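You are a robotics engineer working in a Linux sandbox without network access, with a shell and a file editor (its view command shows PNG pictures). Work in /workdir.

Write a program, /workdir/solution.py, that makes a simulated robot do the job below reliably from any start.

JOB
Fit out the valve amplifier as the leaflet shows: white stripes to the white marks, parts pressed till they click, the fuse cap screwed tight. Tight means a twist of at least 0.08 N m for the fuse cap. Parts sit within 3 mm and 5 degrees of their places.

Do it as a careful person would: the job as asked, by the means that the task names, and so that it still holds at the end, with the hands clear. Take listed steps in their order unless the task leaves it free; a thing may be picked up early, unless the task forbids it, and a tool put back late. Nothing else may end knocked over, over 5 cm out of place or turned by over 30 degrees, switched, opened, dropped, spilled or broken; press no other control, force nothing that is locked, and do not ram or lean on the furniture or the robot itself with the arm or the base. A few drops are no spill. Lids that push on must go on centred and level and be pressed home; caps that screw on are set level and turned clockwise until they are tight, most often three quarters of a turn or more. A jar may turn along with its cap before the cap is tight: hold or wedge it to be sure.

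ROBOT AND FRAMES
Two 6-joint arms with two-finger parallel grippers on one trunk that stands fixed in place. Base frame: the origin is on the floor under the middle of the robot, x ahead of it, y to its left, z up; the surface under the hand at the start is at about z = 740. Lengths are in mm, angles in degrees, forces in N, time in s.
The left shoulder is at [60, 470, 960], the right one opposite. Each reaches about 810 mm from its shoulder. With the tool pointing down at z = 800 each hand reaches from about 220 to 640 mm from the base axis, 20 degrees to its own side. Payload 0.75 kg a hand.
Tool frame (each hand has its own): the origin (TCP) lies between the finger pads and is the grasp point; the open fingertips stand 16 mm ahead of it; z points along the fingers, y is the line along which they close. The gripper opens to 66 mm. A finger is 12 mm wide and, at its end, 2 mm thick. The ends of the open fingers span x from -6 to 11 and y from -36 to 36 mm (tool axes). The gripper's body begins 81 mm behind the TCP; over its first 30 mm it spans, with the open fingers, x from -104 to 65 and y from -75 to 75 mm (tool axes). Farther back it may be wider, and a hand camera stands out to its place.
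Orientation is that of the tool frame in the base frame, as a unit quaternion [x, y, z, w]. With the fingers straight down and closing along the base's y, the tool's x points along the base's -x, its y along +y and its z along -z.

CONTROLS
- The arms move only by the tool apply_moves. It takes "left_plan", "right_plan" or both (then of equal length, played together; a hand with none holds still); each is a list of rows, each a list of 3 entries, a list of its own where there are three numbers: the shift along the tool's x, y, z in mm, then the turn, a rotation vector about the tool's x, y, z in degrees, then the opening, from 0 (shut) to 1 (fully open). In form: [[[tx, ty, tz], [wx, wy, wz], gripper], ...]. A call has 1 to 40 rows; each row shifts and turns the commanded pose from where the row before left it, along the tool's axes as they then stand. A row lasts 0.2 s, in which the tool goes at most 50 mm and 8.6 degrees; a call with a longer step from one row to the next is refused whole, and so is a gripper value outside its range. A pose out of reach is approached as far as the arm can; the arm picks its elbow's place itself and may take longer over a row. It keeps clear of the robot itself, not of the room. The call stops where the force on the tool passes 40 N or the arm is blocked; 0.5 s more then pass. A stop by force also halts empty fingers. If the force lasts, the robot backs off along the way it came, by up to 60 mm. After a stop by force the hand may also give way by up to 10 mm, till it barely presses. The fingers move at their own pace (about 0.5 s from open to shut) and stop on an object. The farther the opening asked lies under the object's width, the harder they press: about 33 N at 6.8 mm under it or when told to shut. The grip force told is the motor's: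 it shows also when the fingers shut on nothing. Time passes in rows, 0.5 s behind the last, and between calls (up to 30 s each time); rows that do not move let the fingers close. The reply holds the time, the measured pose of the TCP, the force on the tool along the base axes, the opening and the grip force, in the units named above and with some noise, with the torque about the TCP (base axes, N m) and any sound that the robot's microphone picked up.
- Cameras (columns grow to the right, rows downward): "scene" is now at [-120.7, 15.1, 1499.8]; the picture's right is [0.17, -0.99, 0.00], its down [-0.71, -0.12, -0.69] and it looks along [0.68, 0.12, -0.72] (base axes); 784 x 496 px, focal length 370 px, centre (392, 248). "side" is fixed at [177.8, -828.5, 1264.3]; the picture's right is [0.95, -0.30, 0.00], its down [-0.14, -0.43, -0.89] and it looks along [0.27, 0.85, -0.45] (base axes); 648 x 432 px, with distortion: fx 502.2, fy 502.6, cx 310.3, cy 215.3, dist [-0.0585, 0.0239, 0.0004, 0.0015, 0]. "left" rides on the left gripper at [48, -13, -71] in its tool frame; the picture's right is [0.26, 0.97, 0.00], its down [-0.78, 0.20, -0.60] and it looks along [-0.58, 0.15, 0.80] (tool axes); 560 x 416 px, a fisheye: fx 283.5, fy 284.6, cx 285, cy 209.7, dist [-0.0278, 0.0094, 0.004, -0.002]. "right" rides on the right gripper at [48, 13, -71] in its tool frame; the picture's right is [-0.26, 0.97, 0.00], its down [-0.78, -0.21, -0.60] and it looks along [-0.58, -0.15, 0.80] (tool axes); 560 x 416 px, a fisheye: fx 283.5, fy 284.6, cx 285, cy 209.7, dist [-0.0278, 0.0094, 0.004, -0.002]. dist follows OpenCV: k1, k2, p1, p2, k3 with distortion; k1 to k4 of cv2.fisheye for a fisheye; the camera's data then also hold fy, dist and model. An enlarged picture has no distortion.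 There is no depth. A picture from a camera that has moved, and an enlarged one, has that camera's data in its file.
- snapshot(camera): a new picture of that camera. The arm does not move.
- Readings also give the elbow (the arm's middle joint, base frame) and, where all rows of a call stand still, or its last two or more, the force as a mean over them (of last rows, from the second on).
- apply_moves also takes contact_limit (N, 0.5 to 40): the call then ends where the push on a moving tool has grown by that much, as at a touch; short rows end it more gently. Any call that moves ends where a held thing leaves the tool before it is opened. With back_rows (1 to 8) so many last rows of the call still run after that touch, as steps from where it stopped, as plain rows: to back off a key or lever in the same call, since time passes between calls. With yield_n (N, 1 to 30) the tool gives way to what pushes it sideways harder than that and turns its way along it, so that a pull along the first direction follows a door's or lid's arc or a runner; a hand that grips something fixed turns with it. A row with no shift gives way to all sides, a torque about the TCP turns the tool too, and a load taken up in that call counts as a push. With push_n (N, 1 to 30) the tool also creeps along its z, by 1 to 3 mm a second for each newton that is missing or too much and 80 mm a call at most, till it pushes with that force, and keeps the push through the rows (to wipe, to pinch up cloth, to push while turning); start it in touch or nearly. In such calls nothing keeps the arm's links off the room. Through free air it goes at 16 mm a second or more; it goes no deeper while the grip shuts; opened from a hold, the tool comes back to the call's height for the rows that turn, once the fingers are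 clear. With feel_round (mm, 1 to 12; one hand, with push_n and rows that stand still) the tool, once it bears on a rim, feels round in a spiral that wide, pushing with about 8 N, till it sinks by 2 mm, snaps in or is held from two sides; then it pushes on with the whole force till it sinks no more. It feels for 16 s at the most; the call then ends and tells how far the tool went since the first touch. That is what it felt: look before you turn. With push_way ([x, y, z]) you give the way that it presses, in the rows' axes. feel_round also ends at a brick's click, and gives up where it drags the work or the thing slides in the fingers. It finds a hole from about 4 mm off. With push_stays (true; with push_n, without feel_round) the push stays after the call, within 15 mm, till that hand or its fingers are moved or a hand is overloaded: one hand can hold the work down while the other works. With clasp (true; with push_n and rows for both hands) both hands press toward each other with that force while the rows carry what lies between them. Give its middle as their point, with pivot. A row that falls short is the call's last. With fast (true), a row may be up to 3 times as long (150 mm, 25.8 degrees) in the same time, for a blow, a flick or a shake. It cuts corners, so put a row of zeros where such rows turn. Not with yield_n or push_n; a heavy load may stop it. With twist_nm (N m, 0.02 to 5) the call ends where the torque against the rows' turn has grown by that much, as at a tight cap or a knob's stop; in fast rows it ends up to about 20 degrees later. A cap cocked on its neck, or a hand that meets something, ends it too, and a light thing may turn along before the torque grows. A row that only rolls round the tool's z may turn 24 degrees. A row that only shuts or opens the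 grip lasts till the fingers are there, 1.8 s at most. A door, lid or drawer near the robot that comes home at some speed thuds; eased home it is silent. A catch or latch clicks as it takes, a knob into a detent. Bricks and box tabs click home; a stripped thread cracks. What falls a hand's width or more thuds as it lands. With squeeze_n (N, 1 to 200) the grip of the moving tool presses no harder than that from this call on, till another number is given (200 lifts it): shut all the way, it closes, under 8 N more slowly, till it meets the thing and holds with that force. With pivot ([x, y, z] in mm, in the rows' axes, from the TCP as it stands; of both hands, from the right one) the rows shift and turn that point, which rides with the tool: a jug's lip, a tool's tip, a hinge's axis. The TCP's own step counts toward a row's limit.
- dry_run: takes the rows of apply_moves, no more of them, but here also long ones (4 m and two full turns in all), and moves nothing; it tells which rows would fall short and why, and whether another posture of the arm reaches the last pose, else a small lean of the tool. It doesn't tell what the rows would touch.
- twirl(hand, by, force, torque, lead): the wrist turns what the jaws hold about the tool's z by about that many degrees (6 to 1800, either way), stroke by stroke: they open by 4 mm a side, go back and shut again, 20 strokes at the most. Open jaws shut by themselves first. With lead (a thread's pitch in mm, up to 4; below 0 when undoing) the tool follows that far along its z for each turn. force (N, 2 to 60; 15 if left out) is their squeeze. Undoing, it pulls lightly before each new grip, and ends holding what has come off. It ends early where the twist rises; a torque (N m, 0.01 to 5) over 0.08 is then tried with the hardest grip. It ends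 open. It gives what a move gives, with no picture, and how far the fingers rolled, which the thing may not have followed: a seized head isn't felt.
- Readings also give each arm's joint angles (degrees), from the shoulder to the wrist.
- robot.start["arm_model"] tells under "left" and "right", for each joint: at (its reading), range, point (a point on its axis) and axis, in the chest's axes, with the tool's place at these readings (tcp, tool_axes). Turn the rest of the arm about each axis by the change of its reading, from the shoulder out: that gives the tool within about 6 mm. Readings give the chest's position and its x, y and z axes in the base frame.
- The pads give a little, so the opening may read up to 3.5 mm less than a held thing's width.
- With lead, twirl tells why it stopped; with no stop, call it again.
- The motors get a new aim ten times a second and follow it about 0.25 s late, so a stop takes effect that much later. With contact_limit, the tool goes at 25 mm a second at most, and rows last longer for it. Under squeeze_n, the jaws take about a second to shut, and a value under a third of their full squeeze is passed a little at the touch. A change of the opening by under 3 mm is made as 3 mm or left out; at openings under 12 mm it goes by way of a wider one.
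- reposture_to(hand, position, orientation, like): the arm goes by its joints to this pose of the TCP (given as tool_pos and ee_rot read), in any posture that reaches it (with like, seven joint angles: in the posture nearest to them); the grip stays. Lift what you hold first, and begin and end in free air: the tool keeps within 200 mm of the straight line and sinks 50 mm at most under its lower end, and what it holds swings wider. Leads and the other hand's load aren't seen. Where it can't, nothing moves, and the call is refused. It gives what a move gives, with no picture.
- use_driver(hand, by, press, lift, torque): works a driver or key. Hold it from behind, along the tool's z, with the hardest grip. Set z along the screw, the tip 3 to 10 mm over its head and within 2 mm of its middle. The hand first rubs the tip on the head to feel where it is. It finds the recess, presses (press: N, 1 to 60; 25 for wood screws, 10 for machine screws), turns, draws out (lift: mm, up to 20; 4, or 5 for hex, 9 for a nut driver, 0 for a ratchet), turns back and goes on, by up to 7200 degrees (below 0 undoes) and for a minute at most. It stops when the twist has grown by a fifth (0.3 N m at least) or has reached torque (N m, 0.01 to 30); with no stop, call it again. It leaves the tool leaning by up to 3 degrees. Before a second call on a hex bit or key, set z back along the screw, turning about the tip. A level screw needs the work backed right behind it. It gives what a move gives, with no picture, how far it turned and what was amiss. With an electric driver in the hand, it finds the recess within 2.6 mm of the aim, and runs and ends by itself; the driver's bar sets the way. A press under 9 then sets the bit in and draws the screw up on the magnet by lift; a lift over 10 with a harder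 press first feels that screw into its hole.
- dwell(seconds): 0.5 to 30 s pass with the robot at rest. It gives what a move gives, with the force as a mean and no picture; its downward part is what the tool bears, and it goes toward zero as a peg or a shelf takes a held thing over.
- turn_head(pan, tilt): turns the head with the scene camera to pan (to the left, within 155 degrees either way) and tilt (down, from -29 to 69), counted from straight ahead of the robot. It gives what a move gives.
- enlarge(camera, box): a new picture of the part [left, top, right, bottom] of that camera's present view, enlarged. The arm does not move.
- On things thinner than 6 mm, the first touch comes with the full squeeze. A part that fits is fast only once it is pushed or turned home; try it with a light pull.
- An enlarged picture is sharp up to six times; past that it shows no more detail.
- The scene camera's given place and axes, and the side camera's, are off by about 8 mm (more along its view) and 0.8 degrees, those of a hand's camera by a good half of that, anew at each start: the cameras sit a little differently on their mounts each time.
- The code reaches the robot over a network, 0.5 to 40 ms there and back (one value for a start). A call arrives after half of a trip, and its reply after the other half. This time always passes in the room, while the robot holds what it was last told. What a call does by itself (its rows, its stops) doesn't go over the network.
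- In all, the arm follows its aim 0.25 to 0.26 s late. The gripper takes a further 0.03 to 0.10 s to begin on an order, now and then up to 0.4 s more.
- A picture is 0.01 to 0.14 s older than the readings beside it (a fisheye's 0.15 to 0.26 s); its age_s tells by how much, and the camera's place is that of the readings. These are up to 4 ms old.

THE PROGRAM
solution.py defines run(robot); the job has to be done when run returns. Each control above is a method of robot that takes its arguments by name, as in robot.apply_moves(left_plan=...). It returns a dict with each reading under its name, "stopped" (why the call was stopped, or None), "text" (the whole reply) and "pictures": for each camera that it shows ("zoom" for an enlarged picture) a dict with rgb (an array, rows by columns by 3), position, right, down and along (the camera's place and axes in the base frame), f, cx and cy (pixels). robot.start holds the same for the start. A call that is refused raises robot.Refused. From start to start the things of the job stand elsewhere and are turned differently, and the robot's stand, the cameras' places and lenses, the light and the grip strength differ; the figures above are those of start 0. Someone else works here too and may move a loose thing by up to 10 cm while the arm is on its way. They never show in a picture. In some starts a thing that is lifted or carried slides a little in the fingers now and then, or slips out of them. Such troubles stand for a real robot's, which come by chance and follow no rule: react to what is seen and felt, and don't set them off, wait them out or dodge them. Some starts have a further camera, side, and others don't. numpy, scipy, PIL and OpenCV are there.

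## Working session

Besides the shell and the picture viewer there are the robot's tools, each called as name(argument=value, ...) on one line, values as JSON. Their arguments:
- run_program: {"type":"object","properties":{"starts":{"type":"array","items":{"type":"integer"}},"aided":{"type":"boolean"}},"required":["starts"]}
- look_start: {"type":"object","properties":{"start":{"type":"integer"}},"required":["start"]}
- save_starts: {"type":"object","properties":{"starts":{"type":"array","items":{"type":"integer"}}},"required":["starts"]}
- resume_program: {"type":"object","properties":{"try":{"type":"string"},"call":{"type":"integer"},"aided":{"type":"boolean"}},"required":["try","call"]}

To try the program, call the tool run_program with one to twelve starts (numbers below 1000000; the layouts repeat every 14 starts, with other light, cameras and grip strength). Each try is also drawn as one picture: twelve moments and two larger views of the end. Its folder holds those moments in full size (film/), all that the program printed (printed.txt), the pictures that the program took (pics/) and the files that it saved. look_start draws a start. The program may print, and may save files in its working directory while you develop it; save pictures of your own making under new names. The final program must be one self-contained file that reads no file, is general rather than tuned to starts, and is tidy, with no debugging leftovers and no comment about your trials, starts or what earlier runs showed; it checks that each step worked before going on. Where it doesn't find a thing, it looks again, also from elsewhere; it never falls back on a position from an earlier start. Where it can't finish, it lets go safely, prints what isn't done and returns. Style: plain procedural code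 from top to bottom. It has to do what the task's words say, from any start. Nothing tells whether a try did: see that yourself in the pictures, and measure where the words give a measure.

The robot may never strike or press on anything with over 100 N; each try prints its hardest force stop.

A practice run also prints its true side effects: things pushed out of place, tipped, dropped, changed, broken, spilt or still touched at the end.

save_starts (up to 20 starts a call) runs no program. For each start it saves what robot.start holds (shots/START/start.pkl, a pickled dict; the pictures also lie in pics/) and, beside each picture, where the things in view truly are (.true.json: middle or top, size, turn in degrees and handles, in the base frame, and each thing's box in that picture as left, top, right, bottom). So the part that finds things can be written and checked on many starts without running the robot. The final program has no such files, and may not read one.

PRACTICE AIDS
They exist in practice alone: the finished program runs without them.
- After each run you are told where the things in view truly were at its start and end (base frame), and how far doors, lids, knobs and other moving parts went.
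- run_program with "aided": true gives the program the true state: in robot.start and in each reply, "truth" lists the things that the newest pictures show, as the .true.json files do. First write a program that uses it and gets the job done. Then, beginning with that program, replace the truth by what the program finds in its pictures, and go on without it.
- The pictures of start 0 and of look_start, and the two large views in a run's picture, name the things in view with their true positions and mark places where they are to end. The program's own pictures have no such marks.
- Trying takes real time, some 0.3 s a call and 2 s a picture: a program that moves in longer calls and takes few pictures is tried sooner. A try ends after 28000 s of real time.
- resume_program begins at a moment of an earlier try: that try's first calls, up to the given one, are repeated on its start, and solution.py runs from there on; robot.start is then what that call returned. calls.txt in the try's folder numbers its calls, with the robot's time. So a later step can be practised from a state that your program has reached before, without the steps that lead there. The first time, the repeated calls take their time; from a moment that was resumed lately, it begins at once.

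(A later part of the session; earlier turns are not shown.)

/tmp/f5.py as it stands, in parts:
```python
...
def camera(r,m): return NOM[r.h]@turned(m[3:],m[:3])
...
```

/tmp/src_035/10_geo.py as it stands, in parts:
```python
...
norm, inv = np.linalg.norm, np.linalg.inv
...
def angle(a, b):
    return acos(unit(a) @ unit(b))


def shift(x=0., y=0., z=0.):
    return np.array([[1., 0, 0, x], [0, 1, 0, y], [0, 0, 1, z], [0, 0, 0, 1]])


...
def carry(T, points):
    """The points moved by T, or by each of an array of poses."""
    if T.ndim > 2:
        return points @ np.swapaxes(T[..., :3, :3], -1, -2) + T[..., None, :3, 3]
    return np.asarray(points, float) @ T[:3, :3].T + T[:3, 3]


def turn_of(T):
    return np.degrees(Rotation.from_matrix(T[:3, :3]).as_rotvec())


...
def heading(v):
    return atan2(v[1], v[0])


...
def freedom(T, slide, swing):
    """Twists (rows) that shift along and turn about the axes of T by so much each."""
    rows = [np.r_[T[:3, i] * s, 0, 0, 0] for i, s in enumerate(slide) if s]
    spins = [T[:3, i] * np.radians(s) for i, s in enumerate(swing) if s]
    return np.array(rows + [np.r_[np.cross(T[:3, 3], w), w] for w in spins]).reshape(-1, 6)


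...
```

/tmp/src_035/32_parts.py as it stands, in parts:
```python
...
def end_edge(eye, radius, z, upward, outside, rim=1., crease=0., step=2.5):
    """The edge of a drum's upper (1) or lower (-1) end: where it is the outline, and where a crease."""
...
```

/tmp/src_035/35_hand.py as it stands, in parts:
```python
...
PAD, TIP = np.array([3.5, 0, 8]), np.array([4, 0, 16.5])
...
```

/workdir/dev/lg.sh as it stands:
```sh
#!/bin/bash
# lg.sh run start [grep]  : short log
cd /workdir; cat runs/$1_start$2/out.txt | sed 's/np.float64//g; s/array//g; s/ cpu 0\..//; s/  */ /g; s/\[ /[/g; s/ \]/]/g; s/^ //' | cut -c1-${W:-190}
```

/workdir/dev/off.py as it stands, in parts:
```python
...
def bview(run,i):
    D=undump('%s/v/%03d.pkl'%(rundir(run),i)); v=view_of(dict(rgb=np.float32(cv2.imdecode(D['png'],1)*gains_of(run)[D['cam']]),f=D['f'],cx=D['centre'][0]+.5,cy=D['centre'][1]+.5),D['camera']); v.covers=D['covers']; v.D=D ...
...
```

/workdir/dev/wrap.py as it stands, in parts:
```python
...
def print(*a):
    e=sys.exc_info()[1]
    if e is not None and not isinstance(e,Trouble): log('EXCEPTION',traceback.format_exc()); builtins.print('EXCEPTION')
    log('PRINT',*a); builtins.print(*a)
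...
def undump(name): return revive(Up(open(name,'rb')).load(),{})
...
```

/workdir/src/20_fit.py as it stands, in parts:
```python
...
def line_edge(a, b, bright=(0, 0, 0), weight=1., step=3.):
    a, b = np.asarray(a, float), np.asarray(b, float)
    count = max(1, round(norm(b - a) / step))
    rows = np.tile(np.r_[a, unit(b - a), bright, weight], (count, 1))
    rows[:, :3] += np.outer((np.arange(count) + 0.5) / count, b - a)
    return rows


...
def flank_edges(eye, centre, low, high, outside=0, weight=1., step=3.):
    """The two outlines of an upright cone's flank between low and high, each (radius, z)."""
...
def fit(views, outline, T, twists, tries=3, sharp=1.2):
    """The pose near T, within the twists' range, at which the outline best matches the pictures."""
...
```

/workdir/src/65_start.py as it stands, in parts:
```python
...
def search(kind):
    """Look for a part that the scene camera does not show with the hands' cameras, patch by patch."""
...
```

View /workdir/view/a.png

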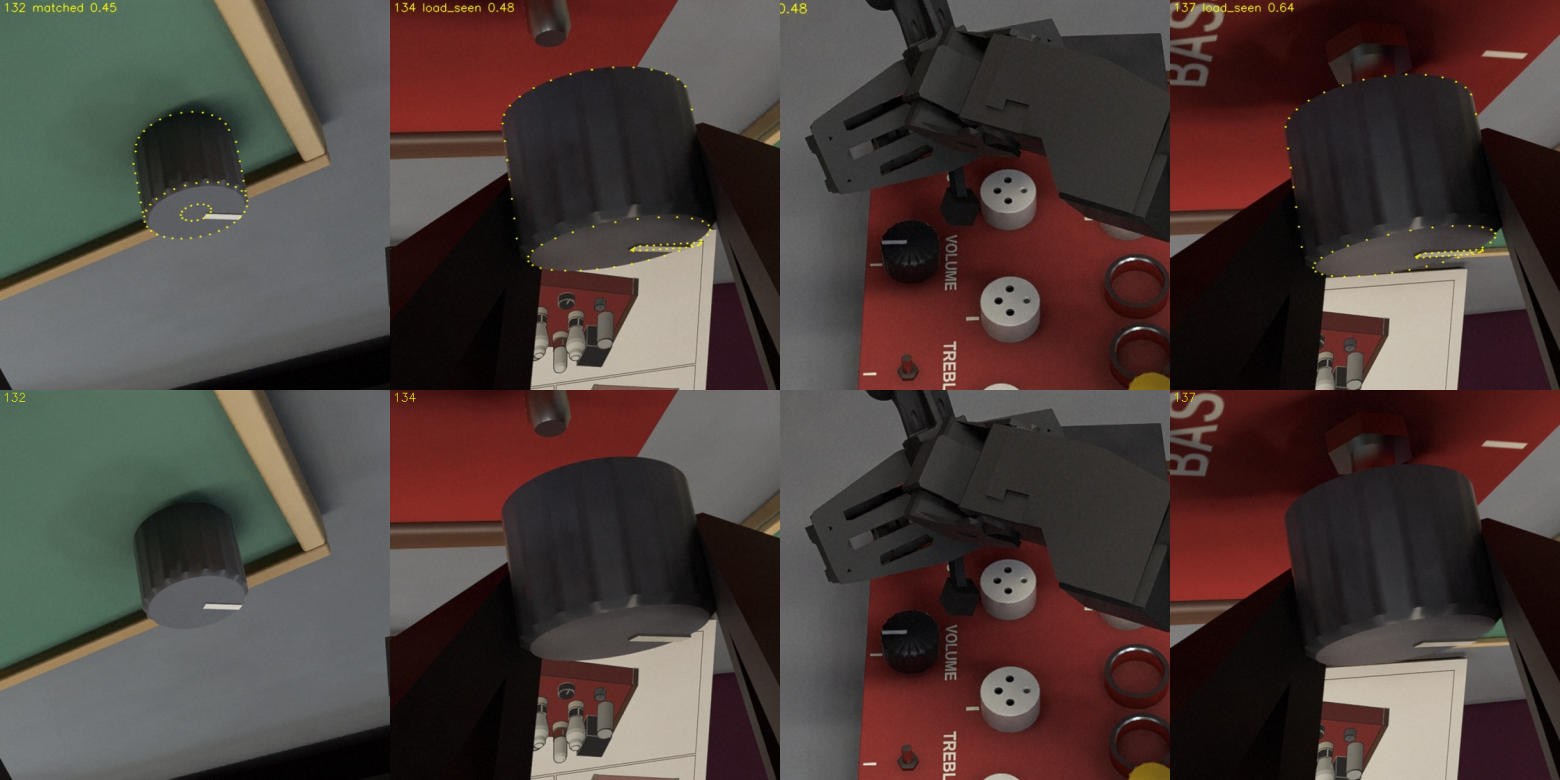

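```bash
cd /workdir; export OMP_NUM_THREADS=1 OPENBLAS_NUM_THREADS=1; grep -B3 -A2 -E "twist (20.9|13.1|22.2|19.1)" runs/03[1-6]_*/out.txt | sed 's/np.float64//g; s/array//g; s/  */ /g' | cut -c1-200 | head -14; cat > /tmp/k1.py <<'E'
exec(open('/workdir/dev/off.py').read())
def ko(kind,eye,h,mode):
    dark = int(kind.colour == "dark")
    foot, rim = kind.radius - np.array((0.3, 1))
    rows = [flank_edges(eye, (0, 0), (foot, 1), (kind.radius, kind.height - 1.5), dark, 1, 2.5),
            end_edge(eye, foot, 0, -1, dark, 1, 0.7), end_edge(eye, rim, kind.height, 1, dark, 1, 0.7)]
    zz=lambda near: kind.height+h*(not (near and mode))
    rows += [line_edge((1.1 * s, -1.8, zz(s*eye[0]>0)), (1.1 * s, -rim, zz(s*eye[0]>0)), -s * X, 1.5, 1) for s in (-1, 1)]
    rows += [line_edge((-0.7, -r, zz(s*eye[1]<0)), (0.7, -r, zz(s*eye[1]<0)), s * Y, 1.5, 0.5) for r, s in ((1.8, -1), (rim, 1))]
    return np.vstack(rows)
R=[]
for d in sorted(glob.glob('/workdir/runs/03[456]_start*')):
    if not os.path.exists(d+'/out.txt'): continue
    L=open(d+'/out.txt').read().splitlines(); first=False
    for j,l in enumerate(L):
        if 'line_up' in l: first=True
        m=re.search(r'fit v(\d+) (\w+) load_seen',l)
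        if m and 'twist' in L[j+1] and first:
            first=False
            i=int(m.group(1)); v=bview(d,i); D=undump('%s/v/%03d_load_seen.pkl'%(d,i)); v.covers=D['covers']; hand=m.group(2); kind=v.D['loads'][hand].kind
            T0=D['T']; tl=v.D['tools'][hand]
            tw=np.vstack([freedom(tl @ shift(*PAD), (3, 0.5, 3), (0.8, 5, 0.8)),freedom(T0, (0, 0, 0), (0, 0, 4))])
            el=90-angle(carry(inv(D['pose']),v.camera[:3,3])-18*Z,Z); out=[]
            for h,mode in ((.4,0),(.2,1),(.4,1),(.6,1),(.2,0)):
                f=fit([v],lambda e:ko(kind,e,h,mode),T0,tw,4); out.append('%5.1f/%2d'%(turn_of(inv(T0)@f.pose)[2],f.score*100))
            R.append((el,d[-12:],i,kind.name[:5],'az %4d'%heading(carry(inv(D['pose']),v.camera[:3,3])),' '.join(out)))
for r in sorted(R): print('%.0f'%r[0],*r[1:])
E
python /tmp/k1.py
```

```text
runs/035_start141/out.txt-1554.1 #852 fit v261 right chassis_fit score 0.89 sup 111 moved [ 0.7 -0. -1.5 -0. -0.2 -0.1]
runs/035_start141/out.txt-1554.1 #854 fit v263 scene chassis_fit score 0.90 sup 132 moved [ 0.1 -0. -0.2 -0.1 0.1 -0. ]
runs/035_start141/out.txt-1554.1 #854 fit v262 right load_seen score 0.78 sup 56 moved [ 0. -0.4 0.5 0.3 -0. 20.3]
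runs/035_start141/out.txt:1554.1 #854 twist 20.9
runs/035_start141/out.txt-1554.1 #854 LOAD views 2 foot [-0.5 1.8 31.9] lean [ 0.3 -0.5] change [ 0. -0.4 0.5 0.3 -0. 20.3]
runs/035_start141/out.txt-1558.2 #856 bear_down ['right', 9.5, 0] (([ 0.5, 0.3, 10.1, 0.1, -0. , -0.2]), 'F', ([0.1, 1.1, 3.4]), 'w', 23.4) cpu 0.0
--
runs/035_start151/out.txt-1459.0 #814 fit v267 right chassis_fit score 0.80 sup 164 moved [ 0.5 0.7 -0.8 0.1 -0.1 -0.1]
runs/035_start151/out.txt-1459.0 #816 fit v269 scene chassis_fit score 0.88 sup 152 moved [ 0.1 0. -0. 0.2 -0. -0. ]
runs/035_start151/out.txt-1459.0 #816 fit v268 right load_seen score 0.68 sup 117 moved [-0.1 0.7 -1.2 -0. 0.4 12.6]
runs/035_start151/out.txt:1459.0 #816 twist 13.1
runs/035_start151/out.txt-1459.0 #816 LOAD views 2 foot [-1. 0.6 28.2] lean [0.5 0.1] change [-0.1 0.7 -1.2 -0. 0.4 12.6]
runs/035_start151/out.txt-1466.3 #822 bear_down ['right', 9.5, 0] (([-0.8, 0.1, 11.8, 0.1, 0.1, 0.1]), 'F', ([-1.7, -3.5, 5.5]), 'w', 32.2) cpu 0.0
--
12 036_start159 137 grey  az   23   1.5/79  -1.8/70  -2.8/52   2.8/55  -0.9/71
14 036_start161 134 grey  az   24  -5.1/48  -0.8/48   0.1/47  -5.4/46   1.8/50
16 035_start140 207 black az -160   1.1/74   3.7/67   3.1/60  -0.5/59   2.7/68
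18 036_start158 247 grey  az   47   0.8/81  -2.5/60  -2.8/56  -5.4/52  -0.8/71
20 036_start156 163 grey  az   33  18.6/78  13.4/59  12.2/50   8.7/43  16.4/68
20 035_start145 217 black az -110   0.1/67   0.7/62   0.7/55   1.5/50   0.2/64
22 035_start153 219 black az -128   0.1/68  -0.6/63  -0.4/49   2.2/41   0.5/65
22 035_start149 244 grey  az -111   0.2/85   1.7/68   1.4/67   2.4/58   0.7/76
23 036_start158 232 black az   18  -1.3/75  -3.6/67  -3.3/60  -2.0/49  -2.6/70
23 035_start153 227 grey  az -130   0.5/93  -0.2/74   3.0/61  -1.1/61   1.5/84
29 035_start153 235 grey  az  -98   0.2/89   0.6/81   0.5/82   0.4/72   0.4/83
29 035_start140 222 grey  az -110   0.6/86   1.4/74   1.1/72  -0.3/66   1.0/81
29 035_start149 228 black az -111  -0.3/70  -0.6/69  -0.5/63  -0.0/52  -0.2/67
29 035_start149 236 grey  az  -95   0.0/84   0.0/77   0.1/75   0.1/67   0.1/80
31 034_start142 235 black az  -97  -0.1/77  -0.2/71  -0.0/71  -0.0/69  -0.0/72
31 036_start156 148 black az   50  -0.1/76  -0.7/61  -0.8/55   0.6/56  -0.5/67
31 036_start159 122 black az   24  -0.6/75  -1.5/73  -1.0/73  -0.6/70  -1.0/70
31 034_start142 243 grey  az  -97  -0.0/86   0.2/78   0.1/80   0.1/70   0.1/81
31 036_start161 115 black az   33  -0.4/79  -1.5/68  -1.2/70   0.2/66  -0.9/73
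32 034_start142 251 grey  az  -97   0.0/77   0.3/76   0.2/79   0.1/71   0.2/72
32 035_start145 228 grey  az  -48  -0.3/79  -1.7/63  -0.2/66   0.8/56  -0.8/77
32 036_start154 105 black az  166   0.7/78   1.9/68   0.9/78   0.7/70   1.3/73
34 034_start146 229 grey  az -129  -0.5/80   1.0/65   1.9/58   2.0/53   0.1/78
34 034_start146 222 grey  az  -69   0.1/79  -0.5/71  -0.5/64  -1.2/55  -0.1/78
36 035_start144 245 grey  az  -79   0.3/72  -0.0/77   0.1/77   0.2/68   0.1/74
38 035_start143 211 grey  az  -85   0.1/76   0.0/80   0.0/80   0.1/74   0.0/75
38 036_start155 120 grey  az  -66   0.6/77   0.1/76   0.2/71   0.3/60   0.2/75
39 035_start151 275 grey  az  -68   0.3/81  -0.3/75  -0.2/71  -0.0/58   0.0/81
40 036_start157 115 grey  az  -57   0.4/87  -0.6/75  -0.2/69   1.0/65  -0.1/83
40 036_start166 112 grey  az  -24  -0.5/79  -1.8/73  -0.4/76   0.4/62  -1.6/76
41 035_start144 222 black az  -62  -0.2/70  -0.4/63  -0.4/60  -0.5/49  -0.3/66
41 036_start160 250 grey  az  -25   0.0/70  -0.7/75  -0.1/80   0.4/66  -1.2/72
42 035_start144 237 grey  az  -92  -0.2/82  -0.1/80  -0.1/80  -0.1/74  -0.2/82
44 035_start148 217 grey  az  -86  -0.4/74  -0.2/79  -0.2/80  -0.1/74  -0.2/75
44 035_start143 218 grey  az -115  -0.4/78   0.2/72   0.1/65   0.7/56  -0.0/76
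46 036_start166 97 black az -101   0.3/61   0.2/63   0.1/65   0.1/62   0.0/62
47 035_start145 236 grey  az   74   1.8/71   1.4/68   1.4/66   1.5/63   1.5/68
47 035_start141 255 grey  az  -85   0.2/75   0.3/79   0.3/79   0.3/73   0.3/76
51 035_start148 207 black az -104   0.7/72   0.8/72   0.8/72   0.7/68   0.8/71
51 035_start143 204 black az -103  -0.2/72  -0.2/73  -0.2/76  -0.2/75  -0.2/70
51 036_start154 120 grey  az -165  -0.1/79   0.9/79   0.3/80  -0.0/66   0.7/80
52 035_start151 268 black az -114  12.5/68  12.6/68  12.6/68  12.6/62  12.5/67
52 035_start140 214 grey  az -103   0.2/73   0.3/75   0.3/71   0.2/64   0.3/74
52 034_start146 215 black az -103  -0.0/72   0.1/72   0.0/70   0.0/65   0.0/72
54 035_start141 248 black az -102   0.6/70   0.6/70   0.6/71   0.6/69   0.6/69
56 035_start148 224 grey  az   73   0.3/78   0.1/68   0.2/68   0.2/65   0.3/74
56 035_start151 291 grey  az   55  21.9/78  21.3/65  21.4/61  21.3/58  21.6/72
57 036_start164 109 black az  145   0.6/67   1.1/69   0.9/70   0.7/62   0.9/65
57 036_start157 100 black az  103  -0.2/72  -0.1/67  -0.1/65  -0.1/62  -0.1/70
57 036_start164 124 grey  az  -78   0.3/79   0.2/84   0.2/80   0.2/74   0.2/82
57 036_start155 105 black az -175  -0.3/71   0.2/70   0.1/66  -0.1/58   0.1/70
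58 036_start160 235 black az -136  -0.2/74   0.1/69   0.1/59   0.6/50  -0.0/74
58 035_start141 262 grey  az   55  20.3/77  19.7/66  19.8/60  19.8/54  19.9/74
```

```bash
cd /workdir; cat src/70_slide.py; W=240 sh dev/lg.sh 036 158 | awk '/choose_handles/,/JOB 0/' | grep -v -E "PRINT|CHECKP|survey" | head -50
```

```text
# ---------------------------------------------------------------------------------------------
# Drawing the chassis up to where the hands can work on it from above
# ---------------------------------------------------------------------------------------------
HANDLES = ([((x, y), max(height - 4.5, 11.5), 2 * radius, range(0, 360, 15)) for x, y, radius, height, _ in SOCKETS]
           + [(TRANSFORMER, 26, 50, (90, 270)), (FUSE_HOLDER, 14, 18, range(0, 360, 15))])   # place, height, width, turns


def chassis_goal():
    """Square to the table's front edge, between the trays, with the fuse holder right under a hand."""
    yaw = heading(world.chassis[:3, 0])
    yaw += np.clip(90 * round(yaw / 90) - yaw, -15, 15)
    corners = carry(rz(yaw), FOOTPRINT)
    left, right = (carry(T, TRAY_SOLIDS[0].points)[:, 1] for T in world.trays)
    low, high = right.max() + 16 - corners[:, 1].min(), left.min() - 16 - corners[:, 1].max()
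    places = [shift(242 - corners[:, 0].min(), y, DECK) @ rz(yaw)
              for y in np.linspace(min(low, (low + high) / 2), max(high, (low + high) / 2), 30)]
    reach = lambda T: min(norm(carry(T, (*FUSE_HOLDER, 0))[:2] - SHOULDER[hand][:2]) for hand in HANDS)
    return min(places, key=lambda T: abs(T[1, 3] - 25) + 5 * max(reach(T) - 583, 0))


def handle_options(hand, goal):
    """For each of the chassis' stout features, a hand's best grasps for sliding it to the goal."""
    pull, options = unit(goal[:3, 3] - world.chassis[:3, 3]), []
    for place, height, width, turns in HANDLES:
        rows, holds = grasps([height], range(-56, 57, 8), turns)
        holds = shift(*place) @ holds
        poses = world.chassis @ holds
        cost = (pose_costs(hand, poses, width + 12, [backed(40), lambda T: between(world.chassis, goal, 0.5) @ holds])
                + strain(posture(hand, goal @ holds)) + (rows[:, 1] / 45) ** 2 + 2 * (1 - (poses[:, :3, 1] @ pull) ** 2))
        options += [Record(hold=holds[i], cost=cost[i], width=width, point=carry(poses[i], PAD))
                    for i in np.argsort(cost)[:12:2] if cost[i] < 20]
    return options


def choose_handles(goal):
    """Two grasps, well apart, that share the pull about evenly."""
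    pull, pairs = unit(goal[:3, 3] - world.chassis[:3, 3]), []
    for a, b in itertools.product(*(handle_options(hand, goal) for hand in HANDS)):
        span = b.point - a.point
        if norm(span) > 110:
            couple = np.cross((a.point + b.point) / 2 - world.chassis[:3, 3], pull)[2] / norm(span)
            pairs.append((a.cost + b.cost + 8 * abs(couple) + 400 / norm(span), a, b))
    for _, *pair in sorted(pairs, key=lambda entry: entry[0])[:150]:
        left, right = (posture(hand, world.chassis @ handle.hold) for hand, handle in zip(HANDS, pair))
        if gap(arm_points("left", left, OPENING), arm_solids("right", right, OPENING)) > 30:
            return dict(zip(HANDS, pair))
    return None


def drag(goal):
    """With both hands on the chassis, pull it along by as much force as it turns out to take."""
    start = world.chassis
    holds = {hand: shift(z=-3) @ inv(start) @ tool(hand) for hand in HANDS}
    widths = {hand: arms[hand].width for hand in HANDS}
    first = here = np.array([carry(tool(hand), PAD) for hand in HANDS])
    pulls = np.array([4 * unit(goal[:3, 3] - start[:3, 3])] * 2)
    for _ in range(35):
        left = way_to_go(world.chassis, goal)
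        if left < 8 or any(abs(arms[hand].width - widths[hand]) > 4 for hand in HANDS):
            break
        want, plans = between(world.chassis, goal, min(1, 22 / left)), {}
        for hand, pull in zip(HANDS, pulls):
            path = line(hand, world.chassis @ holds[hand], want @ holds[hand], 8)
            plans[hand] = rows_along(hand, path, [jacobian(hand, q, PAD)[:, :3] @ pull for q in path])
        play(plans, 0)
        wanted = carry(want @ inv(world.chassis), here)
        here = np.array([carry(tool(hand), PAD) for hand in HANDS])
        pulls += 0.11 * (wanted - here) * [1, 1, 0]
        pulls *= np.minimum(1, 20 / norm(pulls, axis=1))[:, None]
        turn = rz(heading(here[1] - here[0]) - heading(first[1] - first[0]))
        world.chassis = shift(*here.mean(0)[:2]) @ turn @ shift(*-first.mean(0)[:2]) @ start
    play({hand: rows_along(hand, line(hand, tool(hand), world.chassis @ holds[hand], 8)) for hand in HANDS})


def slide_chassis(goal):
    for _ in range(5):
        if way_to_go(world.chassis, goal) < 22:
            return
        map_room()
        stops = (between(world.chassis, goal, share) for share in (1, 0.6, 0.3))
        stop, handles = next(((T, h) for T in stops for h in [choose_handles(T)] if h), (None, None))
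        if not handles:
            raise Trouble("there is no hold on the chassis")
        for hand, handle in handles.items():
            arms[hand].opening = handle.width + 12
            travel(hand, posture(hand, world.chassis @ handle.hold @ shift(z=-40)))
            straight(hand, world.chassis @ handle.hold, 8)
            settle_at(hand, world.chassis @ handle.hold, PAD, 1.5)
        for hand in HANDS:
            grip(hand, 0)
        if all(arms[hand].width > handle.width - 6 for hand, handle in handles.items()):
            drag(stop)
        for hand, handle in handles.items():
            grip(hand, handle.width + 14)
        map_room()
        for hand in HANDS:
            withdraw(hand)
        park(*HANDS)
        check_chassis()
93.4 #46 choose_handles [] [('left', ([105., -18., 12.]), 7, 0.6), ('right', ([-30., 60., 12.]), 40, 1.6)]
112.9 #58 drag pulls [-4. 0. -4. 0.] F [2.1 -2.6 -1.7] [-13.1 -7.9 4.2] [27.8, 31.3] [566.9 25.9 175.]
114.0 #59 drag pulls [-4.6 -0.2 -4.1 0.4] F [21.9 -9.9 0.4] [19.4 4.8 -2.3] [28.1, 29.9] [550.2 23.7 173.]
115.2 #60 drag pulls [-5.2 -0.7 -4.3 0.5] F [23.8 -10.2 -0.5] [18.2 6.3 -3.1] [28.4, 29.9] [534.2 23.7 171.6]
116.4 #61 drag pulls [-5.8 -1. -4.5 0.6] F [24.4 -9. -0.9] [15.5 3.7 -2.8] [28.4, 29.9] [518.9 24. 170.7]
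117.5 #62 drag pulls [-6.4 -1.3 -4.8 0.7] F [22.8 -5.4 0.1] [17.2 2.2 -2.5] [28.4, 29.9] [504.2 23.7 170.2]
118.6 #63 drag pulls [-6.9 -1.5 -5. 0.9] F [23.9 -3. -0.1] [14.5 1.6 -2.9] [28.4, 29.9] [489.4 22.8 170.1]
119.7 #64 drag pulls [-7.4 -1.7 -5. 1.2] F [24.3 -4.9 -1.] [13.5 0. -1.7] [28.4, 29.6] [474.2 21.6 170.]
120.8 #65 drag pulls [-7.8 -1.9 -5.1 1.4] F [23.2 -1.6 -0.3] [11.2 -2.6 2.1] [28.4, 29.3] [459.6 20.9 170.2]
122.0 #66 drag pulls [-8.1 -1.9 -5.1 1.7] F [23.4 -3.4 -0.5] [11.1 -2.5 -0.5] [28.7, 29.3] [444.8 20. 170.9]
123.1 #67 drag pulls [-8.3 -2.1 -4.9 1.9] F [23.9 -2.9 0.4] [7.2 -7.8 2.1] [28.4, 29.0] [429.9 20.7 172.1]
123.1 #68 TEXT apply_moves stopped in row 3 (left hand): the arm was blocked; the commanded pose is now the measured one stopped in row 3 (left hand): the arm was blocked; the commanded pose is now the measured one
126.1 #70 TROUBLE a move was stopped (stopped in row 3 (left hand): the arm was blocked; the commanded pose is now the measured one) in ['slide_chassis', 'drag', 'play', 'play', 'play']
136.8 #76 fit v24 scene check_chassis score 0.87 sup 558 moved [11.1 1.3 0. 0. -0. -1.6]
136.8 #76 check_chassis [] ((15.0), ([418.7, 20.9, 788. , 0. , 0. , 170.5]))
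155.9 #84 choose_handles [] [('left', ([105., -18., 12.]), 0, 0.3), ('right', ([-105., 52., 26.]), 15, 0.5)]
171.7 #92 drag pulls [-3.9 0.9 -3.9 0.9] F [2. -1.1 -2.9] [-1.1 -1.8 5.1] [28.7, 49.9] [418.7 20.9 170.5]
172.6 #93 drag pulls [-5.2 0.5 -4.5 1.7] F [17.8 -9.6 -0.2] [-7.1 -16.2 3.2] [28.7, 50.2] [417.4 21.1 171.4]
173.7 #94 drag pulls [-6.1 0. -4.8 2.3] F [20. -7.1 0.4] [-5.1 -14.6 3.6] [28.7, 50.5] [412.8 22.7 172.5]
174.6 #95 drag pulls [-7. -0.5 -5.2 3.] F [18.5 -4.3 0.2] [-8.2 -19.3 0.3] [28.7, 50.5] [409. 23.5 173.6]
175.5 #96 drag pulls [-7.6 -1. -5.3 3.6] F [18.5 -2. -0.2] [-5.3 -20.5 0.2] [28.7, 50.5] [403. 24.8 175.]
176.4 #97 drag pulls [-8.2 -1.5 -5.4 4.3] F [10. 17.4 7.4] [-6.1 -23. 2.7] [28.7, 50.8] [398.4 25.5 176.7]
176.4 #98 TEXT apply_moves stopped in row 1 (left hand): the arm was blocked; the commanded pose is now the measured one stopped in row 1 (left hand): the arm was blocked; the commanded pose is now the measured one
179.0 #100 TROUBLE a move was stopped (stopped in row 1 (left hand): the arm was blocked; the commanded pose is now the measured one) in ['slide_chassis', 'drag', 'play', 'play', 'play']
192.6 #108 fit v31 scene check_chassis score 0.87 sup 561 moved [1.1 -0.8 -0. 0. -0. -0.8]
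192.6 #108 check_chassis [] ((3.7), ([397.4, 26.4, 788. , 0. , 0. , 175.9]))
192.6 #114 ======== JOB 0 transformer cover
```

```bash
cd /workdir; ls runs/036_start158 | grep -v -E "^ck|^survey"; ls runs/036_start158/film; sed -n 64,72p runs/036_start158/calls.txt | cut -c1-300; cat src/15_arm.py; cat src/55_room.py
```

```text
calls.txt
film
film.png
out.txt
pics
printed.txt
solution.py
v
00_0s.png
01_31s.png
02_75s.png
03_125s.png
04_223s.png
05_308s.png
06_429s.png
07_591s.png
08_733s.png
09_860s.png
10_1026s.png
11_1096s.png
64 119.7 s apply_moves
65 120.8 s apply_moves
66 122.0 s apply_moves
67 123.1 s apply_moves
68 124.6 s apply_moves
69 125.3 s reposture_to
70 126.1 s reposture_to
71 126.8 s apply_moves
72 127.7 s apply_moves

# ---------------------------------------------------------------------------------------------
# The arms: waist, shoulder, elbow, forearm roll, wrist pitch, wrist roll
# ---------------------------------------------------------------------------------------------
HANDS = ("left", "right")
OTHER = {"left": "right", "right": "left"}
SIDE = {"left": -1, "right": 1}
SHOULDER = {"left": np.array([60., 470, 960]), "right": np.array([60., -470, 960])}
UPPER_ARM, ELBOW_OFFSET, FOREARM, WRIST = 305.85, 11.23, 300., 199.7
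LOWEST = np.array([-175., -104, 2, -175, 4, -175])
HIGHEST = np.array([175., 70, 178, 175, 126, 175])
STIFFNESS = np.array([0.75, 4.6, 4.0, 0.17, 0.65, 0.18])     # N m a degree
OPENING = 66.
DOWN = ry(180)
arms = {hand: Record(offsets=np.zeros(7)) for hand in HANDS}


def links(hand, q):
    """The frames of the six joints (each turns about its z, y, y, x, y, x) and of the tool."""
    s = SIDE[hand]
    waist = shift(*SHOULDER[hand]) @ rz(s * q[0])
    upper = waist @ ry(q[1] + ELBOW_OFFSET)
    fore = upper @ shift(z=UPPER_ARM) @ ry(q[2] - ELBOW_OFFSET - 90)
    rolled = fore @ shift(FOREARM) @ rx(s * q[3])
    pitched = rolled @ ry(q[4])
    last = pitched @ rx(s * q[5])
    return [waist, upper, fore, rolled, pitched, last, last @ shift(WRIST) @ ry(90)]


def forward(hand, q):
    return links(hand, q)[-1]


def posture(hand, T, slack=4.):
    """The joint angles that reach T (or each of an array of poses); NaN where they would come
    within the slack (millimetres, degrees) of the arm's limits."""
    wrist = T[..., :3, 3] - WRIST * T[..., :3, 2] - SHOULDER[hand]
    far, waist = norm(wrist, axis=-1), atan2(wrist[..., 1], wrist[..., 0])
    bend = acos((far ** 2 - UPPER_ARM ** 2 - FOREARM ** 2) / (2 * UPPER_ARM * FOREARM))
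    rise = 90 - acos(wrist[..., 2] / far) + atan2(FOREARM * sin(bend), UPPER_ARM + FOREARM * cos(bend))
    ahead = np.stack([cos(waist) * cos(bend - rise), sin(waist) * cos(bend - rise), -sin(bend - rise)], -1)
    left = np.stack([-sin(waist), cos(waist), 0 * waist], -1)
    M = np.stack([ahead, left, np.cross(ahead, left)], -2) @ T[..., :3, :3]
    q = np.stack([SIDE[hand] * waist, 90 - rise - ELBOW_OFFSET, bend + ELBOW_OFFSET,
                  SIDE[hand] * atan2(M[..., 1, 2], -M[..., 2, 2]), acos(M[..., 0, 2]),
                  SIDE[hand] * atan2(M[..., 0, 1], -M[..., 0, 0])], -1)
    motors, margins = q - arms[hand].offsets[:6], slack * np.array([1, 0.3, 1, 1, 1, 1])
    good = (far < UPPER_ARM + FOREARM - slack) & ((motors > LOWEST + margins) & (motors < HIGHEST - margins)).all(-1)
    return np.where(good[..., None], q, np.nan)


def strain(q):
    """How awkward a posture is: 0 when easy, infinite when out of reach."""
    beyond = (np.maximum(q - [90, 60, 150, 100, 108, 150], 0) / [30, 10, 10, 40, 10, 15]
              + np.maximum([-90, -70, 46, -100, 30, -150] - q, 0) / [30, 10, 16, 40, 12, 15])
    return np.nan_to_num((beyond ** 2).sum(-1), nan=np.inf)


def jacobian(hand, q, point=(0, 0, 0)):
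    """Rows, one a joint: how a point of the tool moves (metres a radian) and how the tool turns."""
    frames = links(hand, q)
    axes = np.array([F[:3, i] for F, i in zip(frames, (2, 1, 1, 0, 1, 0))])
    axes[[0, 3, 5]] *= SIDE[hand]
    levers = carry(frames[-1], point) - np.array([F[:3, 3] for F in frames[:6]])
    return np.hstack([np.cross(axes, levers) / 1000, axes])


def shoulder_load(hand, q):
    """The torque (N m) of the arm's weight about the shoulder."""
    frames = links(hand, q)
    return sum(weight * carry(inv(frames[0]), frames[i][:3, 3])[0] for i, weight in ((2, 7.9), (4, 7.5), (6, 3))) / 1000


def lead(hand, q, way):
    """How far the motors' aims have to be ahead for the joints to move in these ways (+1, -1)."""
    load = shoulder_load(hand, q)
    sag = jacobian(hand, q, (-17, 0, -100))[:, 2] * [0, 0, 1.25, 5, 2, 16] - [0, 0.16 * load, 0, 0, 0, 0]
    return sag + way * np.array([0.13, 0.17 + 0.085 * load, 0.35, 0.16, 0.17, 0.13])


# ---------------------------------------------------------------------------------------------
# Keeping clear. What is on the table is a map of heights, also kept grown by several margins.
# ---------------------------------------------------------------------------------------------
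MAP_CORNER, MAP_SIZE = np.array([100, -700]), np.array([850, 1450])
MARGINS = (0, 1, 2, 3, 5, 8, 12, 20)
PALM_POINTS = {hand: np.vstack([skin(hull(s.points + 5 * np.sign(s.points - s.middle)), 20) for s in PALM[hand]])
               for hand in HANDS}
FINGER_POINTS = np.array([(x, y, z) for z in (16.5, 13, 9, 4, -2, -9, -17, -26, -36, -48, -60)
                          for sizes in [[np.interp(-z, -FINGER[:, 0], column) for column in FINGER.T]]
                          for x in np.linspace(*sizes[1:3], 3) for y in sizes[3:]])
HOME = {hand: posture(hand, shift(270, -SIDE[hand] * 500, 1030) @ rz(SIDE[hand] * 10) @ DOWN) for hand in HANDS}


def chassis_solids():
    return placed(world.chassis, CHASSIS_SOLIDS + [solid for part in world.fitted for solid in solids_of(part)])


def map_room(*left_out):
    """Draw the maps of heights anew, without some loose parts."""
    top = np.full(MAP_SIZE, TABLE, np.float32)
    loose = [solid for part in world.loose if part not in left_out for solid in solids_of(part)]
    for solid in chassis_solids() + world.tray_solids + world.backdrop + loose:
        low, high = (np.clip(corner[:2] - MAP_CORNER + extra, 0, MAP_SIZE).astype(int)
                     for corner, extra in ((solid.points.min(0), 0), (solid.points.max(0), 2)))
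        x, y = (np.arange(low[i], high[i]) + MAP_CORNER[i] for i in (0, 1))
        a, b, c, d = solid.planes.T
        c = np.where(np.abs(c) < 1e-6, 1e-6, c)
        levels = -(x[:, None, None] * a + y[:, None] * b + d) / c
        above, below = levels[..., c > 0].min(-1), levels[..., c < 0].max(-1)
        patch = top[low[0]:high[0], low[1]:high[1]]
        patch[:] = np.maximum(patch, np.where(above >= below, above, 0))
    world.heights = [top]
    for margin in range(1, MARGINS[-1] + 1):
        top = cv2.dilate(top, disc(1) if margin % 2 else np.ones((3, 3), np.uint8)) + np.float32(0.4)
        world.heights += [top] if margin in MARGINS else []


def clearance(points):
    """For each set of points, the widest margin that it keeps, or minus how deep it sinks in."""
    cells = np.clip(np.round(points[..., :2] - MAP_CORNER).astype(int), 0, MAP_SIZE - 1)
    cells, z = cells[..., 0] * MAP_SIZE[1] + cells[..., 1], points[..., 2]
    room = np.minimum((z - world.heights[0].ravel()[cells]).min(-1), 0)
    for margin, heights in zip(MARGINS[1:], world.heights[1:]):
        free = room >= 0
        room[free] = np.where((z[free] > heights.ravel()[cells[free]]).all(-1), margin, room[free])
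    return room


def crowding(room):
    """The cost of so small a clearance."""
    return np.interp(room, [-12, -4, 0, 1, 2, 3, 5, 8], [60, 16, 5, 3, 1.8, 1, 0.3, 0])


def hand_points(hand, width):
    finger = FINGER_POINTS + [0, width / 2, 0]
    return np.vstack([finger, finger * [1, -1, 1], PALM_POINTS[hand]])


def arm_points(hand, q, width, load=None):
    """Points of the hand, of what it holds and round the forearm."""
    frames = links(hand, q)
    held = [carry(frames[-1] @ load.pose, load.kind.points)] if load else []
    return np.vstack([carry(frames[-1], hand_points(hand, width)), *held, carry(frames[2] @ ry(90), FOREARM_POINTS)])


FOREARM_POINTS = np.vstack([ring_points(42, z, 8) for z in range(0, 340, 30)])


def arm_solids(hand, q, width, load=None):
    T = forward(hand, q)
    return hand_solids(hand, T, width) + forearm_solids(hand, q) + (placed(T, solids_of(load)) if load else [])


def way_is_free(hand, corners, width, load, others):
    """Whether the arm keeps clear of the table's things, the trunk and some other solids along the way."""
    path = np.vstack([corners[0], paced(hand, corners, 20, 5)])
    points = np.array([arm_points(hand, q, width, load) for q in path])
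    travelled = np.r_[0, np.cumsum(norm(np.diff(points[:, :len(FINGER_POINTS)], axis=0), axis=2).max(1))]
    away = np.array([travelled, travelled[-1] - travelled])
    for kept, wanted in ((clearance(points), 20), (gap(points[:, ::2], others), 35)):
        if (kept < np.minimum((kept[[0, -1], None] + 0.1 * away - 4).min(0), wanted)).any():
            return False
    ahead = points[:, :-len(FOREARM_POINTS), 0].min(1)
    return ahead.min() > min(60, ahead[0] - 5, ahead[-1] - 5)


def raised(hand, q, height):
    """The posture with the tool so much higher, and nearer to the shoulder if need be."""
    T = shift(z=height) @ forward(hand, q)
    inward = unit((SHOULDER[hand] - T[:3, 3]) * [1, 1, 0])
    found = posture(hand, np.array([shift(*inward * d) @ T for d in range(0, 100, 10)]))
    return next((p for p in found if np.abs(p - q).max() < 70), q)


def travel(hand, goal, rest=1):
    """Take the arm to a posture by a free way."""
    if np.isnan(goal).any():
        raise Trouble("a place is out of reach")
    start, arm, other = joints(hand), arms[hand], arms[OTHER[hand]]
    others = arm_solids(OTHER[hand], joints(OTHER[hand]), other.width, other.load)
    ways = [[raised(hand, start, a), raised(hand, goal, b)] for a, b in
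            ((0, 0), (50, 0), (0, 50), (60, 60), (120, 50), (50, 120), (130, 130), (200, 200))]
    ways += [[raised(hand, start, a), HOME[hand], raised(hand, goal, a)] for a in (0, 70, 150)]
    chance = np.random.default_rng(0)
    for height in np.tile([0, 70, 140], 25):
        via = (start + goal) / 2 + chance.normal(size=6) * [25, 20, 20, 35, 20, 50]
        via = np.clip(via, LOWEST + [9, 9, 30, 9, 14, 9], HIGHEST - 9)
        ways.append([raised(hand, start, height), via, raised(hand, goal, height)])
    for way in ways:
        if way_is_free(hand, [start, *way, goal], arm.width, arm.load, others):
            return follow({hand: paced(hand, [start, *way, goal])}, rest)
    raise Trouble("there is no free way for the arm")


def park(*hands):
    for hand in hands:
        if np.abs(joints(hand) - HOME[hand]).max() > 5:
            travel(hand, HOME[hand])


def withdraw(hand, height=40):
    """Take the hand straight up, or else back, as far as it reaches."""
    T = tool(hand)
    for goal in (shift(z=height) @ T, shift(z=height / 2) @ T @ shift(z=-height / 2), T @ shift(z=-height)):
        if np.abs(posture(hand, goal, 1) - joints(hand)).max() < 50:
            return straight(hand, goal, 10, 0)
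```

View /workdir/runs/036_start158/film/03_125s.png

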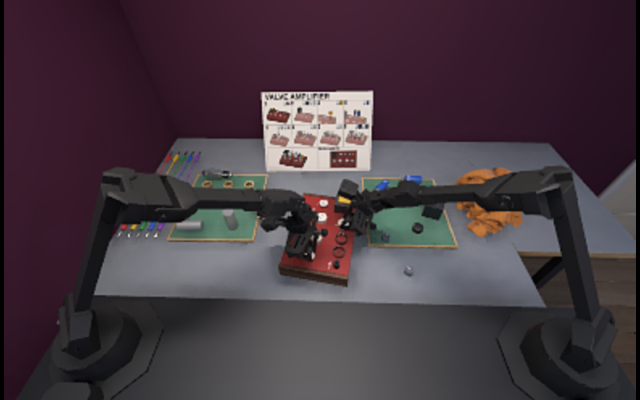

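```bash
cd /workdir; cat runs/036_start158/printed.txt | head; grep -l "arm was blocked" runs/0[23]*/out.txt; grep -h -B1 -A0 "arm was blocked" runs/035_*/out.txt | cut -c1-220;  grep -h "drag pulls" runs/036_*/out.txt | sed 's/np.float64//g; s/array//g; s/  */ /g' | awk 'NR%6==0' | cut -c1-150 | head -30
```

```text
Trouble: a move was stopped (stopped in row 3 (left hand): the arm was blocked; the commanded pose is now the measured one).
Trouble: a move was stopped (stopped in row 1 (left hand): the arm was blocked; the commanded pose is now the measured one).
Trouble: dropped on purpose.
Trouble: dropped on purpose.
Trouble: dropped on purpose.
Trouble: the fuse cap does not go into its seat.
Trouble: the fuse cap does not go into its seat.
Trouble: the fuse cap does not go into its seat.
Trouble: dropped on purpose.
Trouble: dropped on purpose.
runs/031_start46/out.txt
runs/035_start144/out.txt
runs/036_start158/out.txt
 110.2 #46 choose_handles [] [('left', array([105., -18.,  12.]), 7, 0.6), ('right', array([-30.,  60.,  12.]), 40, 1.6)] cpu 0.1
 135.2 #63   TEXT apply_moves stopped in row 3 (left hand): the arm was blocked; the commanded pose is now the measured one stopped in row 3 (left hand): the arm was blocked; the commanded pose is now the measured one
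 138.2 #65 TROUBLE a move was stopped (stopped in row 3 (left hand): the arm was blocked; the commanded pose is now the measured one) in ['draw_up', 'slide_chassis', 'drag', 'play', 'play']
 138.2 #65 PRINT Trouble: a move was stopped (stopped in row 3 (left hand): the arm was blocked; the commanded pose is now the measured one).
--
 176.2 #79 choose_handles [] [('left', array([105., -18.,  12.]), 0, 0.3), ('right', array([-105.,   52.,   26.]), 15, 0.6)] cpu 0.1
 195.4 #91   TEXT apply_moves stopped in row 2 (left hand): the arm was blocked; the commanded pose is now the measured one stopped in row 2 (left hand): the arm was blocked; the commanded pose is now the measured one
 198.0 #93 TROUBLE a move was stopped (stopped in row 2 (left hand): the arm was blocked; the commanded pose is now the measured one) in ['draw_up', 'slide_chassis', 'drag', 'play', 'play']
 198.0 #93 PRINT Trouble: a move was stopped (stopped in row 2 (left hand): the arm was blocked; the commanded pose is now the measured one).
 120.0 #62 drag pulls [-5.1 0.2 -5.6 0.2] F [19.1 -4.7 -1.7] [17.2 7.6 -1.4] [17.8, 49.9] [522.3 67.3 92.3]
 126.8 #68 drag pulls [-6.3 -0.1 -6.7 -0.2] F [17.4 -2.8 -0.6] [15.5 3.4 1.3] [18.0, 50.0] [405.9 62. 90.6]
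 130.3 #65 drag pulls [-4.3 -0.4 -4.3 -0.3] F [22.2 -6.8 -4.8] [20. 11.3 -0.9] [28.0, 28.9] [560.5 50.3 -94.7]
 137.3 #71 drag pulls [-5.8 -0.3 -5.3 0. ] F [18.4 -3.2 0.5] [19.4 6.3 -0.6] [28.0, 28.9] [449. 34.9 -93. ]
 144.4 #77 drag pulls [-7.3 0.1 -5.7 0.5] F [16.8 -4.7 -0.2] [13.1 5.8 -3.9] [28.0, 28.8] [341.8 24. -90.8]
 115.0 #60 drag pulls [-5.4 -2.3 -6.5 -0.3] F [18.8 -0.5 0.7] [21.4 8.3 0.5] [28.0, 18.0] [ 449.5 36.4 -172.5]
 111.2 #56 drag pulls [-4.1 -0.4 -4.1 -0.3] F [23.8 -8.8 -0.8] [19.8 9.1 0.6] [28.8, 29.0] [540.7 57.5 -90.6]
 118.2 #62 drag pulls [-5.4 -0.1 -5.3 0.1] F [19.3 -4. 1. ] [15.4 5.5 0.1] [28.8, 28.8] [421.8 43. -90.6]
 114.0 #59 drag pulls [-4.6 -0.2 -4.1 0.4] F [21.9 -9.9 0.4] [19.4 4.8 -2.3] [28.1, 29.9] [550.2 23.7 173. ]
 120.8 #65 drag pulls [-7.8 -1.9 -5.1 1.4] F [23.2 -1.6 -0.3] [11.2 -2.6 2.1] [28.4, 29.3] [459.6 20.9 170.2]
 174.6 #95 drag pulls [-7. -0.5 -5.2 3. ] F [18.5 -4.3 0.2] [ -8.2 -19.3 0.3] [28.7, 50.5] [409. 23.5 173.6]
 110.8 #55 drag pulls [-4.5 -1.6 -5.4 -0.7] F [18.5 -5.2 -9.6] [21.4 14.2 -4.9] [27.9, 17.8] [ 490.7 42.6 -156.8]
 117.1 #61 drag pulls [-4.8 -2.9 -6.4 -1.2] F [ 2.4 10.7 6.3] [23. 13.8 -5.3] [27.9, 18.1] [ 411. 25.2 -168.1]
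 136.0 #69 drag pulls [-5.7 -0.5 -5.9 -0.2] F [18.4 -3.3 -1.3] [19.5 7.5 -6.3] [28.9, 28.1] [461.6 59.2 -89.8]
 142.7 #75 drag pulls [-8.1 -0.7 -7.7 -0.3] F [20.3 -0.3 0. ] [16.5 1.5 -0.3] [28.9, 28.1] [351. 54.6 -90.7]
 136.9 #73 drag pulls [-4.9 -2.6 -5.8 -1.1] F [17.8 1.9 -1.1] [20.3 12.7 0.4] [29.9, 17.4] [ 477.6 58. -177.4]
 143.3 #79 drag pulls [-6. -4.4 -7.9 -1.2] F [ 0.9 14.8 5.9] [20.4 10.9 -2.2] [29.0, 17.8] [ 396.5 25.1 -178.9]
 114.0 #61 drag pulls [-5.6 -3. -6.7 -0.2] F [20.9 -1. 0. ] [17.2 8.5 -4.8] [17.6, 28.1] [451.4 59.2 3.4]
 107.5 #53 drag pulls [-4.4 0. -4.3 0.1] F [20.9 -7.5 -0.8] [19.9 7.3 -1.2] [29.0, 28.0] [527.4 53.8 -89. ]
 114.5 #59 drag pulls [-6.5 0.2 -6.1 0.5] F [18.2 -2.2 3.3] [17.2 4.4 -2. ] [29.0, 28.0] [414.4 52.3 -90.2]
```

```bash
cd /workdir; export OMP_NUM_THREADS=1; W=330 sh dev/lg.sh 036 161 | awk '/JOB 0/,/DROPPED trans/' | grep -v -E "PRINT|CHECKP|check_chassis" | head -20; W=330 sh dev/lg.sh 036 161 | grep survey | head -3
```

```text
157.4 #93 ======== JOB 0 transformer cover
157.4 #93 make_room [] 
172.5 #95 look_closely v32 transformer cover standing 96/96s moved [-2. -1. -2.] 0
184.8 #101 close_on ['right', (58.0)] (False, 28.8)
184.8 #102 TEXT apply_moves None right hand out of reach, approached as far as the arm can: row 1 (row 1: the arm is stretched; short by 0.0 mm and 5.0 degrees)
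189.1 #104 TROUBLE the grasp on the transformer cover missed in ['fit_part', 'fit_part', 'take', 'dropping', 'pick_up']
194.7 #114 survey 12s 15 of 15 transfo/s45(658,-202) capacit/l90(624,-394) capacit/l75(682,-338) fuse ca/s83(546,-356) black k/s75(466,-306) brown-b/l51(736,465) large v/l47(542,304) large v/l45(618,512) screen/l68(473,342) screen/l54(314,195) small v/l64(658,350) small v/l55(584,333) grey kn/s79(457,-410) grey kn/s73(391,-117) 
194.7 #114 ======== JOB 0 transformer cover
194.7 #114 make_room [] 
213.5 #116 look_closely v40 transformer cover standing 94/92s moved [-2. 0. -2.] 0
218.6 #119 close_on ['right', (58.0)] (True, 59.5)
220.5 #120 pick_up [] ('transformer cover', 'right', 'z40 t-31 turn174', 'cost 8.3', True, ([656.4, -202.1, 743.8]), 'q', ([16.2, 63.5, 36.4, 29.9, 65.6, -87.4]))
227.2 #124 DROPPED transformer cover 2 [([654.0, -208.0, 776.0], -179, 0)]
229.1 #133 ======== JOB 0 transformer cover
229.1 #133 make_room [] 
247.7 #135 look_closely v48 transformer cover standing 94/94s moved [-3. 0. -1.] 0
253.7 #139 close_on ['right', (58.0)] (True, 58.6)
255.4 #140 pick_up [] ('transformer cover', 'right', 'z40 t-30 turn177', 'cost 6.2', True, ([650.3, -209.2, 743.9]), 'q', ([15.8, 62.9, 37.1, 29.3, 67.4, -81.3]))
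258.5 #141 line_up ['right'] ('z40 t-30 turn180', 'q', ([38.4, 50.5, 45.4, 26.1, 68.1, -61.4]))
258.5 #142 fit v49 right chassis_fit score 0.79 sup 96 moved [0.9 0.1 -1.4 -0.4 -0.1 0.3]
72.9 #44 survey 16s 15 of 15 transfo/s84(640,-215) capacit/l89(626,-395) capacit/l73(683,-338) fuse ca/s83(545,-357) black k/s75(464,-306) brown-b/l53(736,466) large v/l47(541,304) large v/l44(617,512) screen/l68(473,342) screen/l52(314,195) small v/l64(658,350) small v/l57(584,332) grey kn/s73(388,-83) grey kn/s72(457,-411) fus
157.4 #93 survey 9s 15 of 15 transfo/s81(639,-215) capacit/l90(626,-395) capacit/l72(683,-338) fuse ca/s83(545,-357) black k/s75(464,-306) brown-b/l52(736,466) large v/l48(542,304) large v/l43(618,512) screen/l68(473,342) screen/l54(314,195) small v/l64(658,350) small v/l56(584,332) grey kn/s74(391,-117) grey kn/s70(457,-411) fu
194.7 #114 survey 12s 15 of 15 transfo/s45(658,-202) capacit/l90(624,-394) capacit/l75(682,-338) fuse ca/s83(546,-356) black k/s75(466,-306) brown-b/l51(736,465) large v/l47(542,304) large v/l45(618,512) screen/l68(473,342) screen/l54(314,195) small v/l64(658,350) small v/l55(584,333) grey kn/s79(457,-410) grey kn/s73(391,-117) 
```

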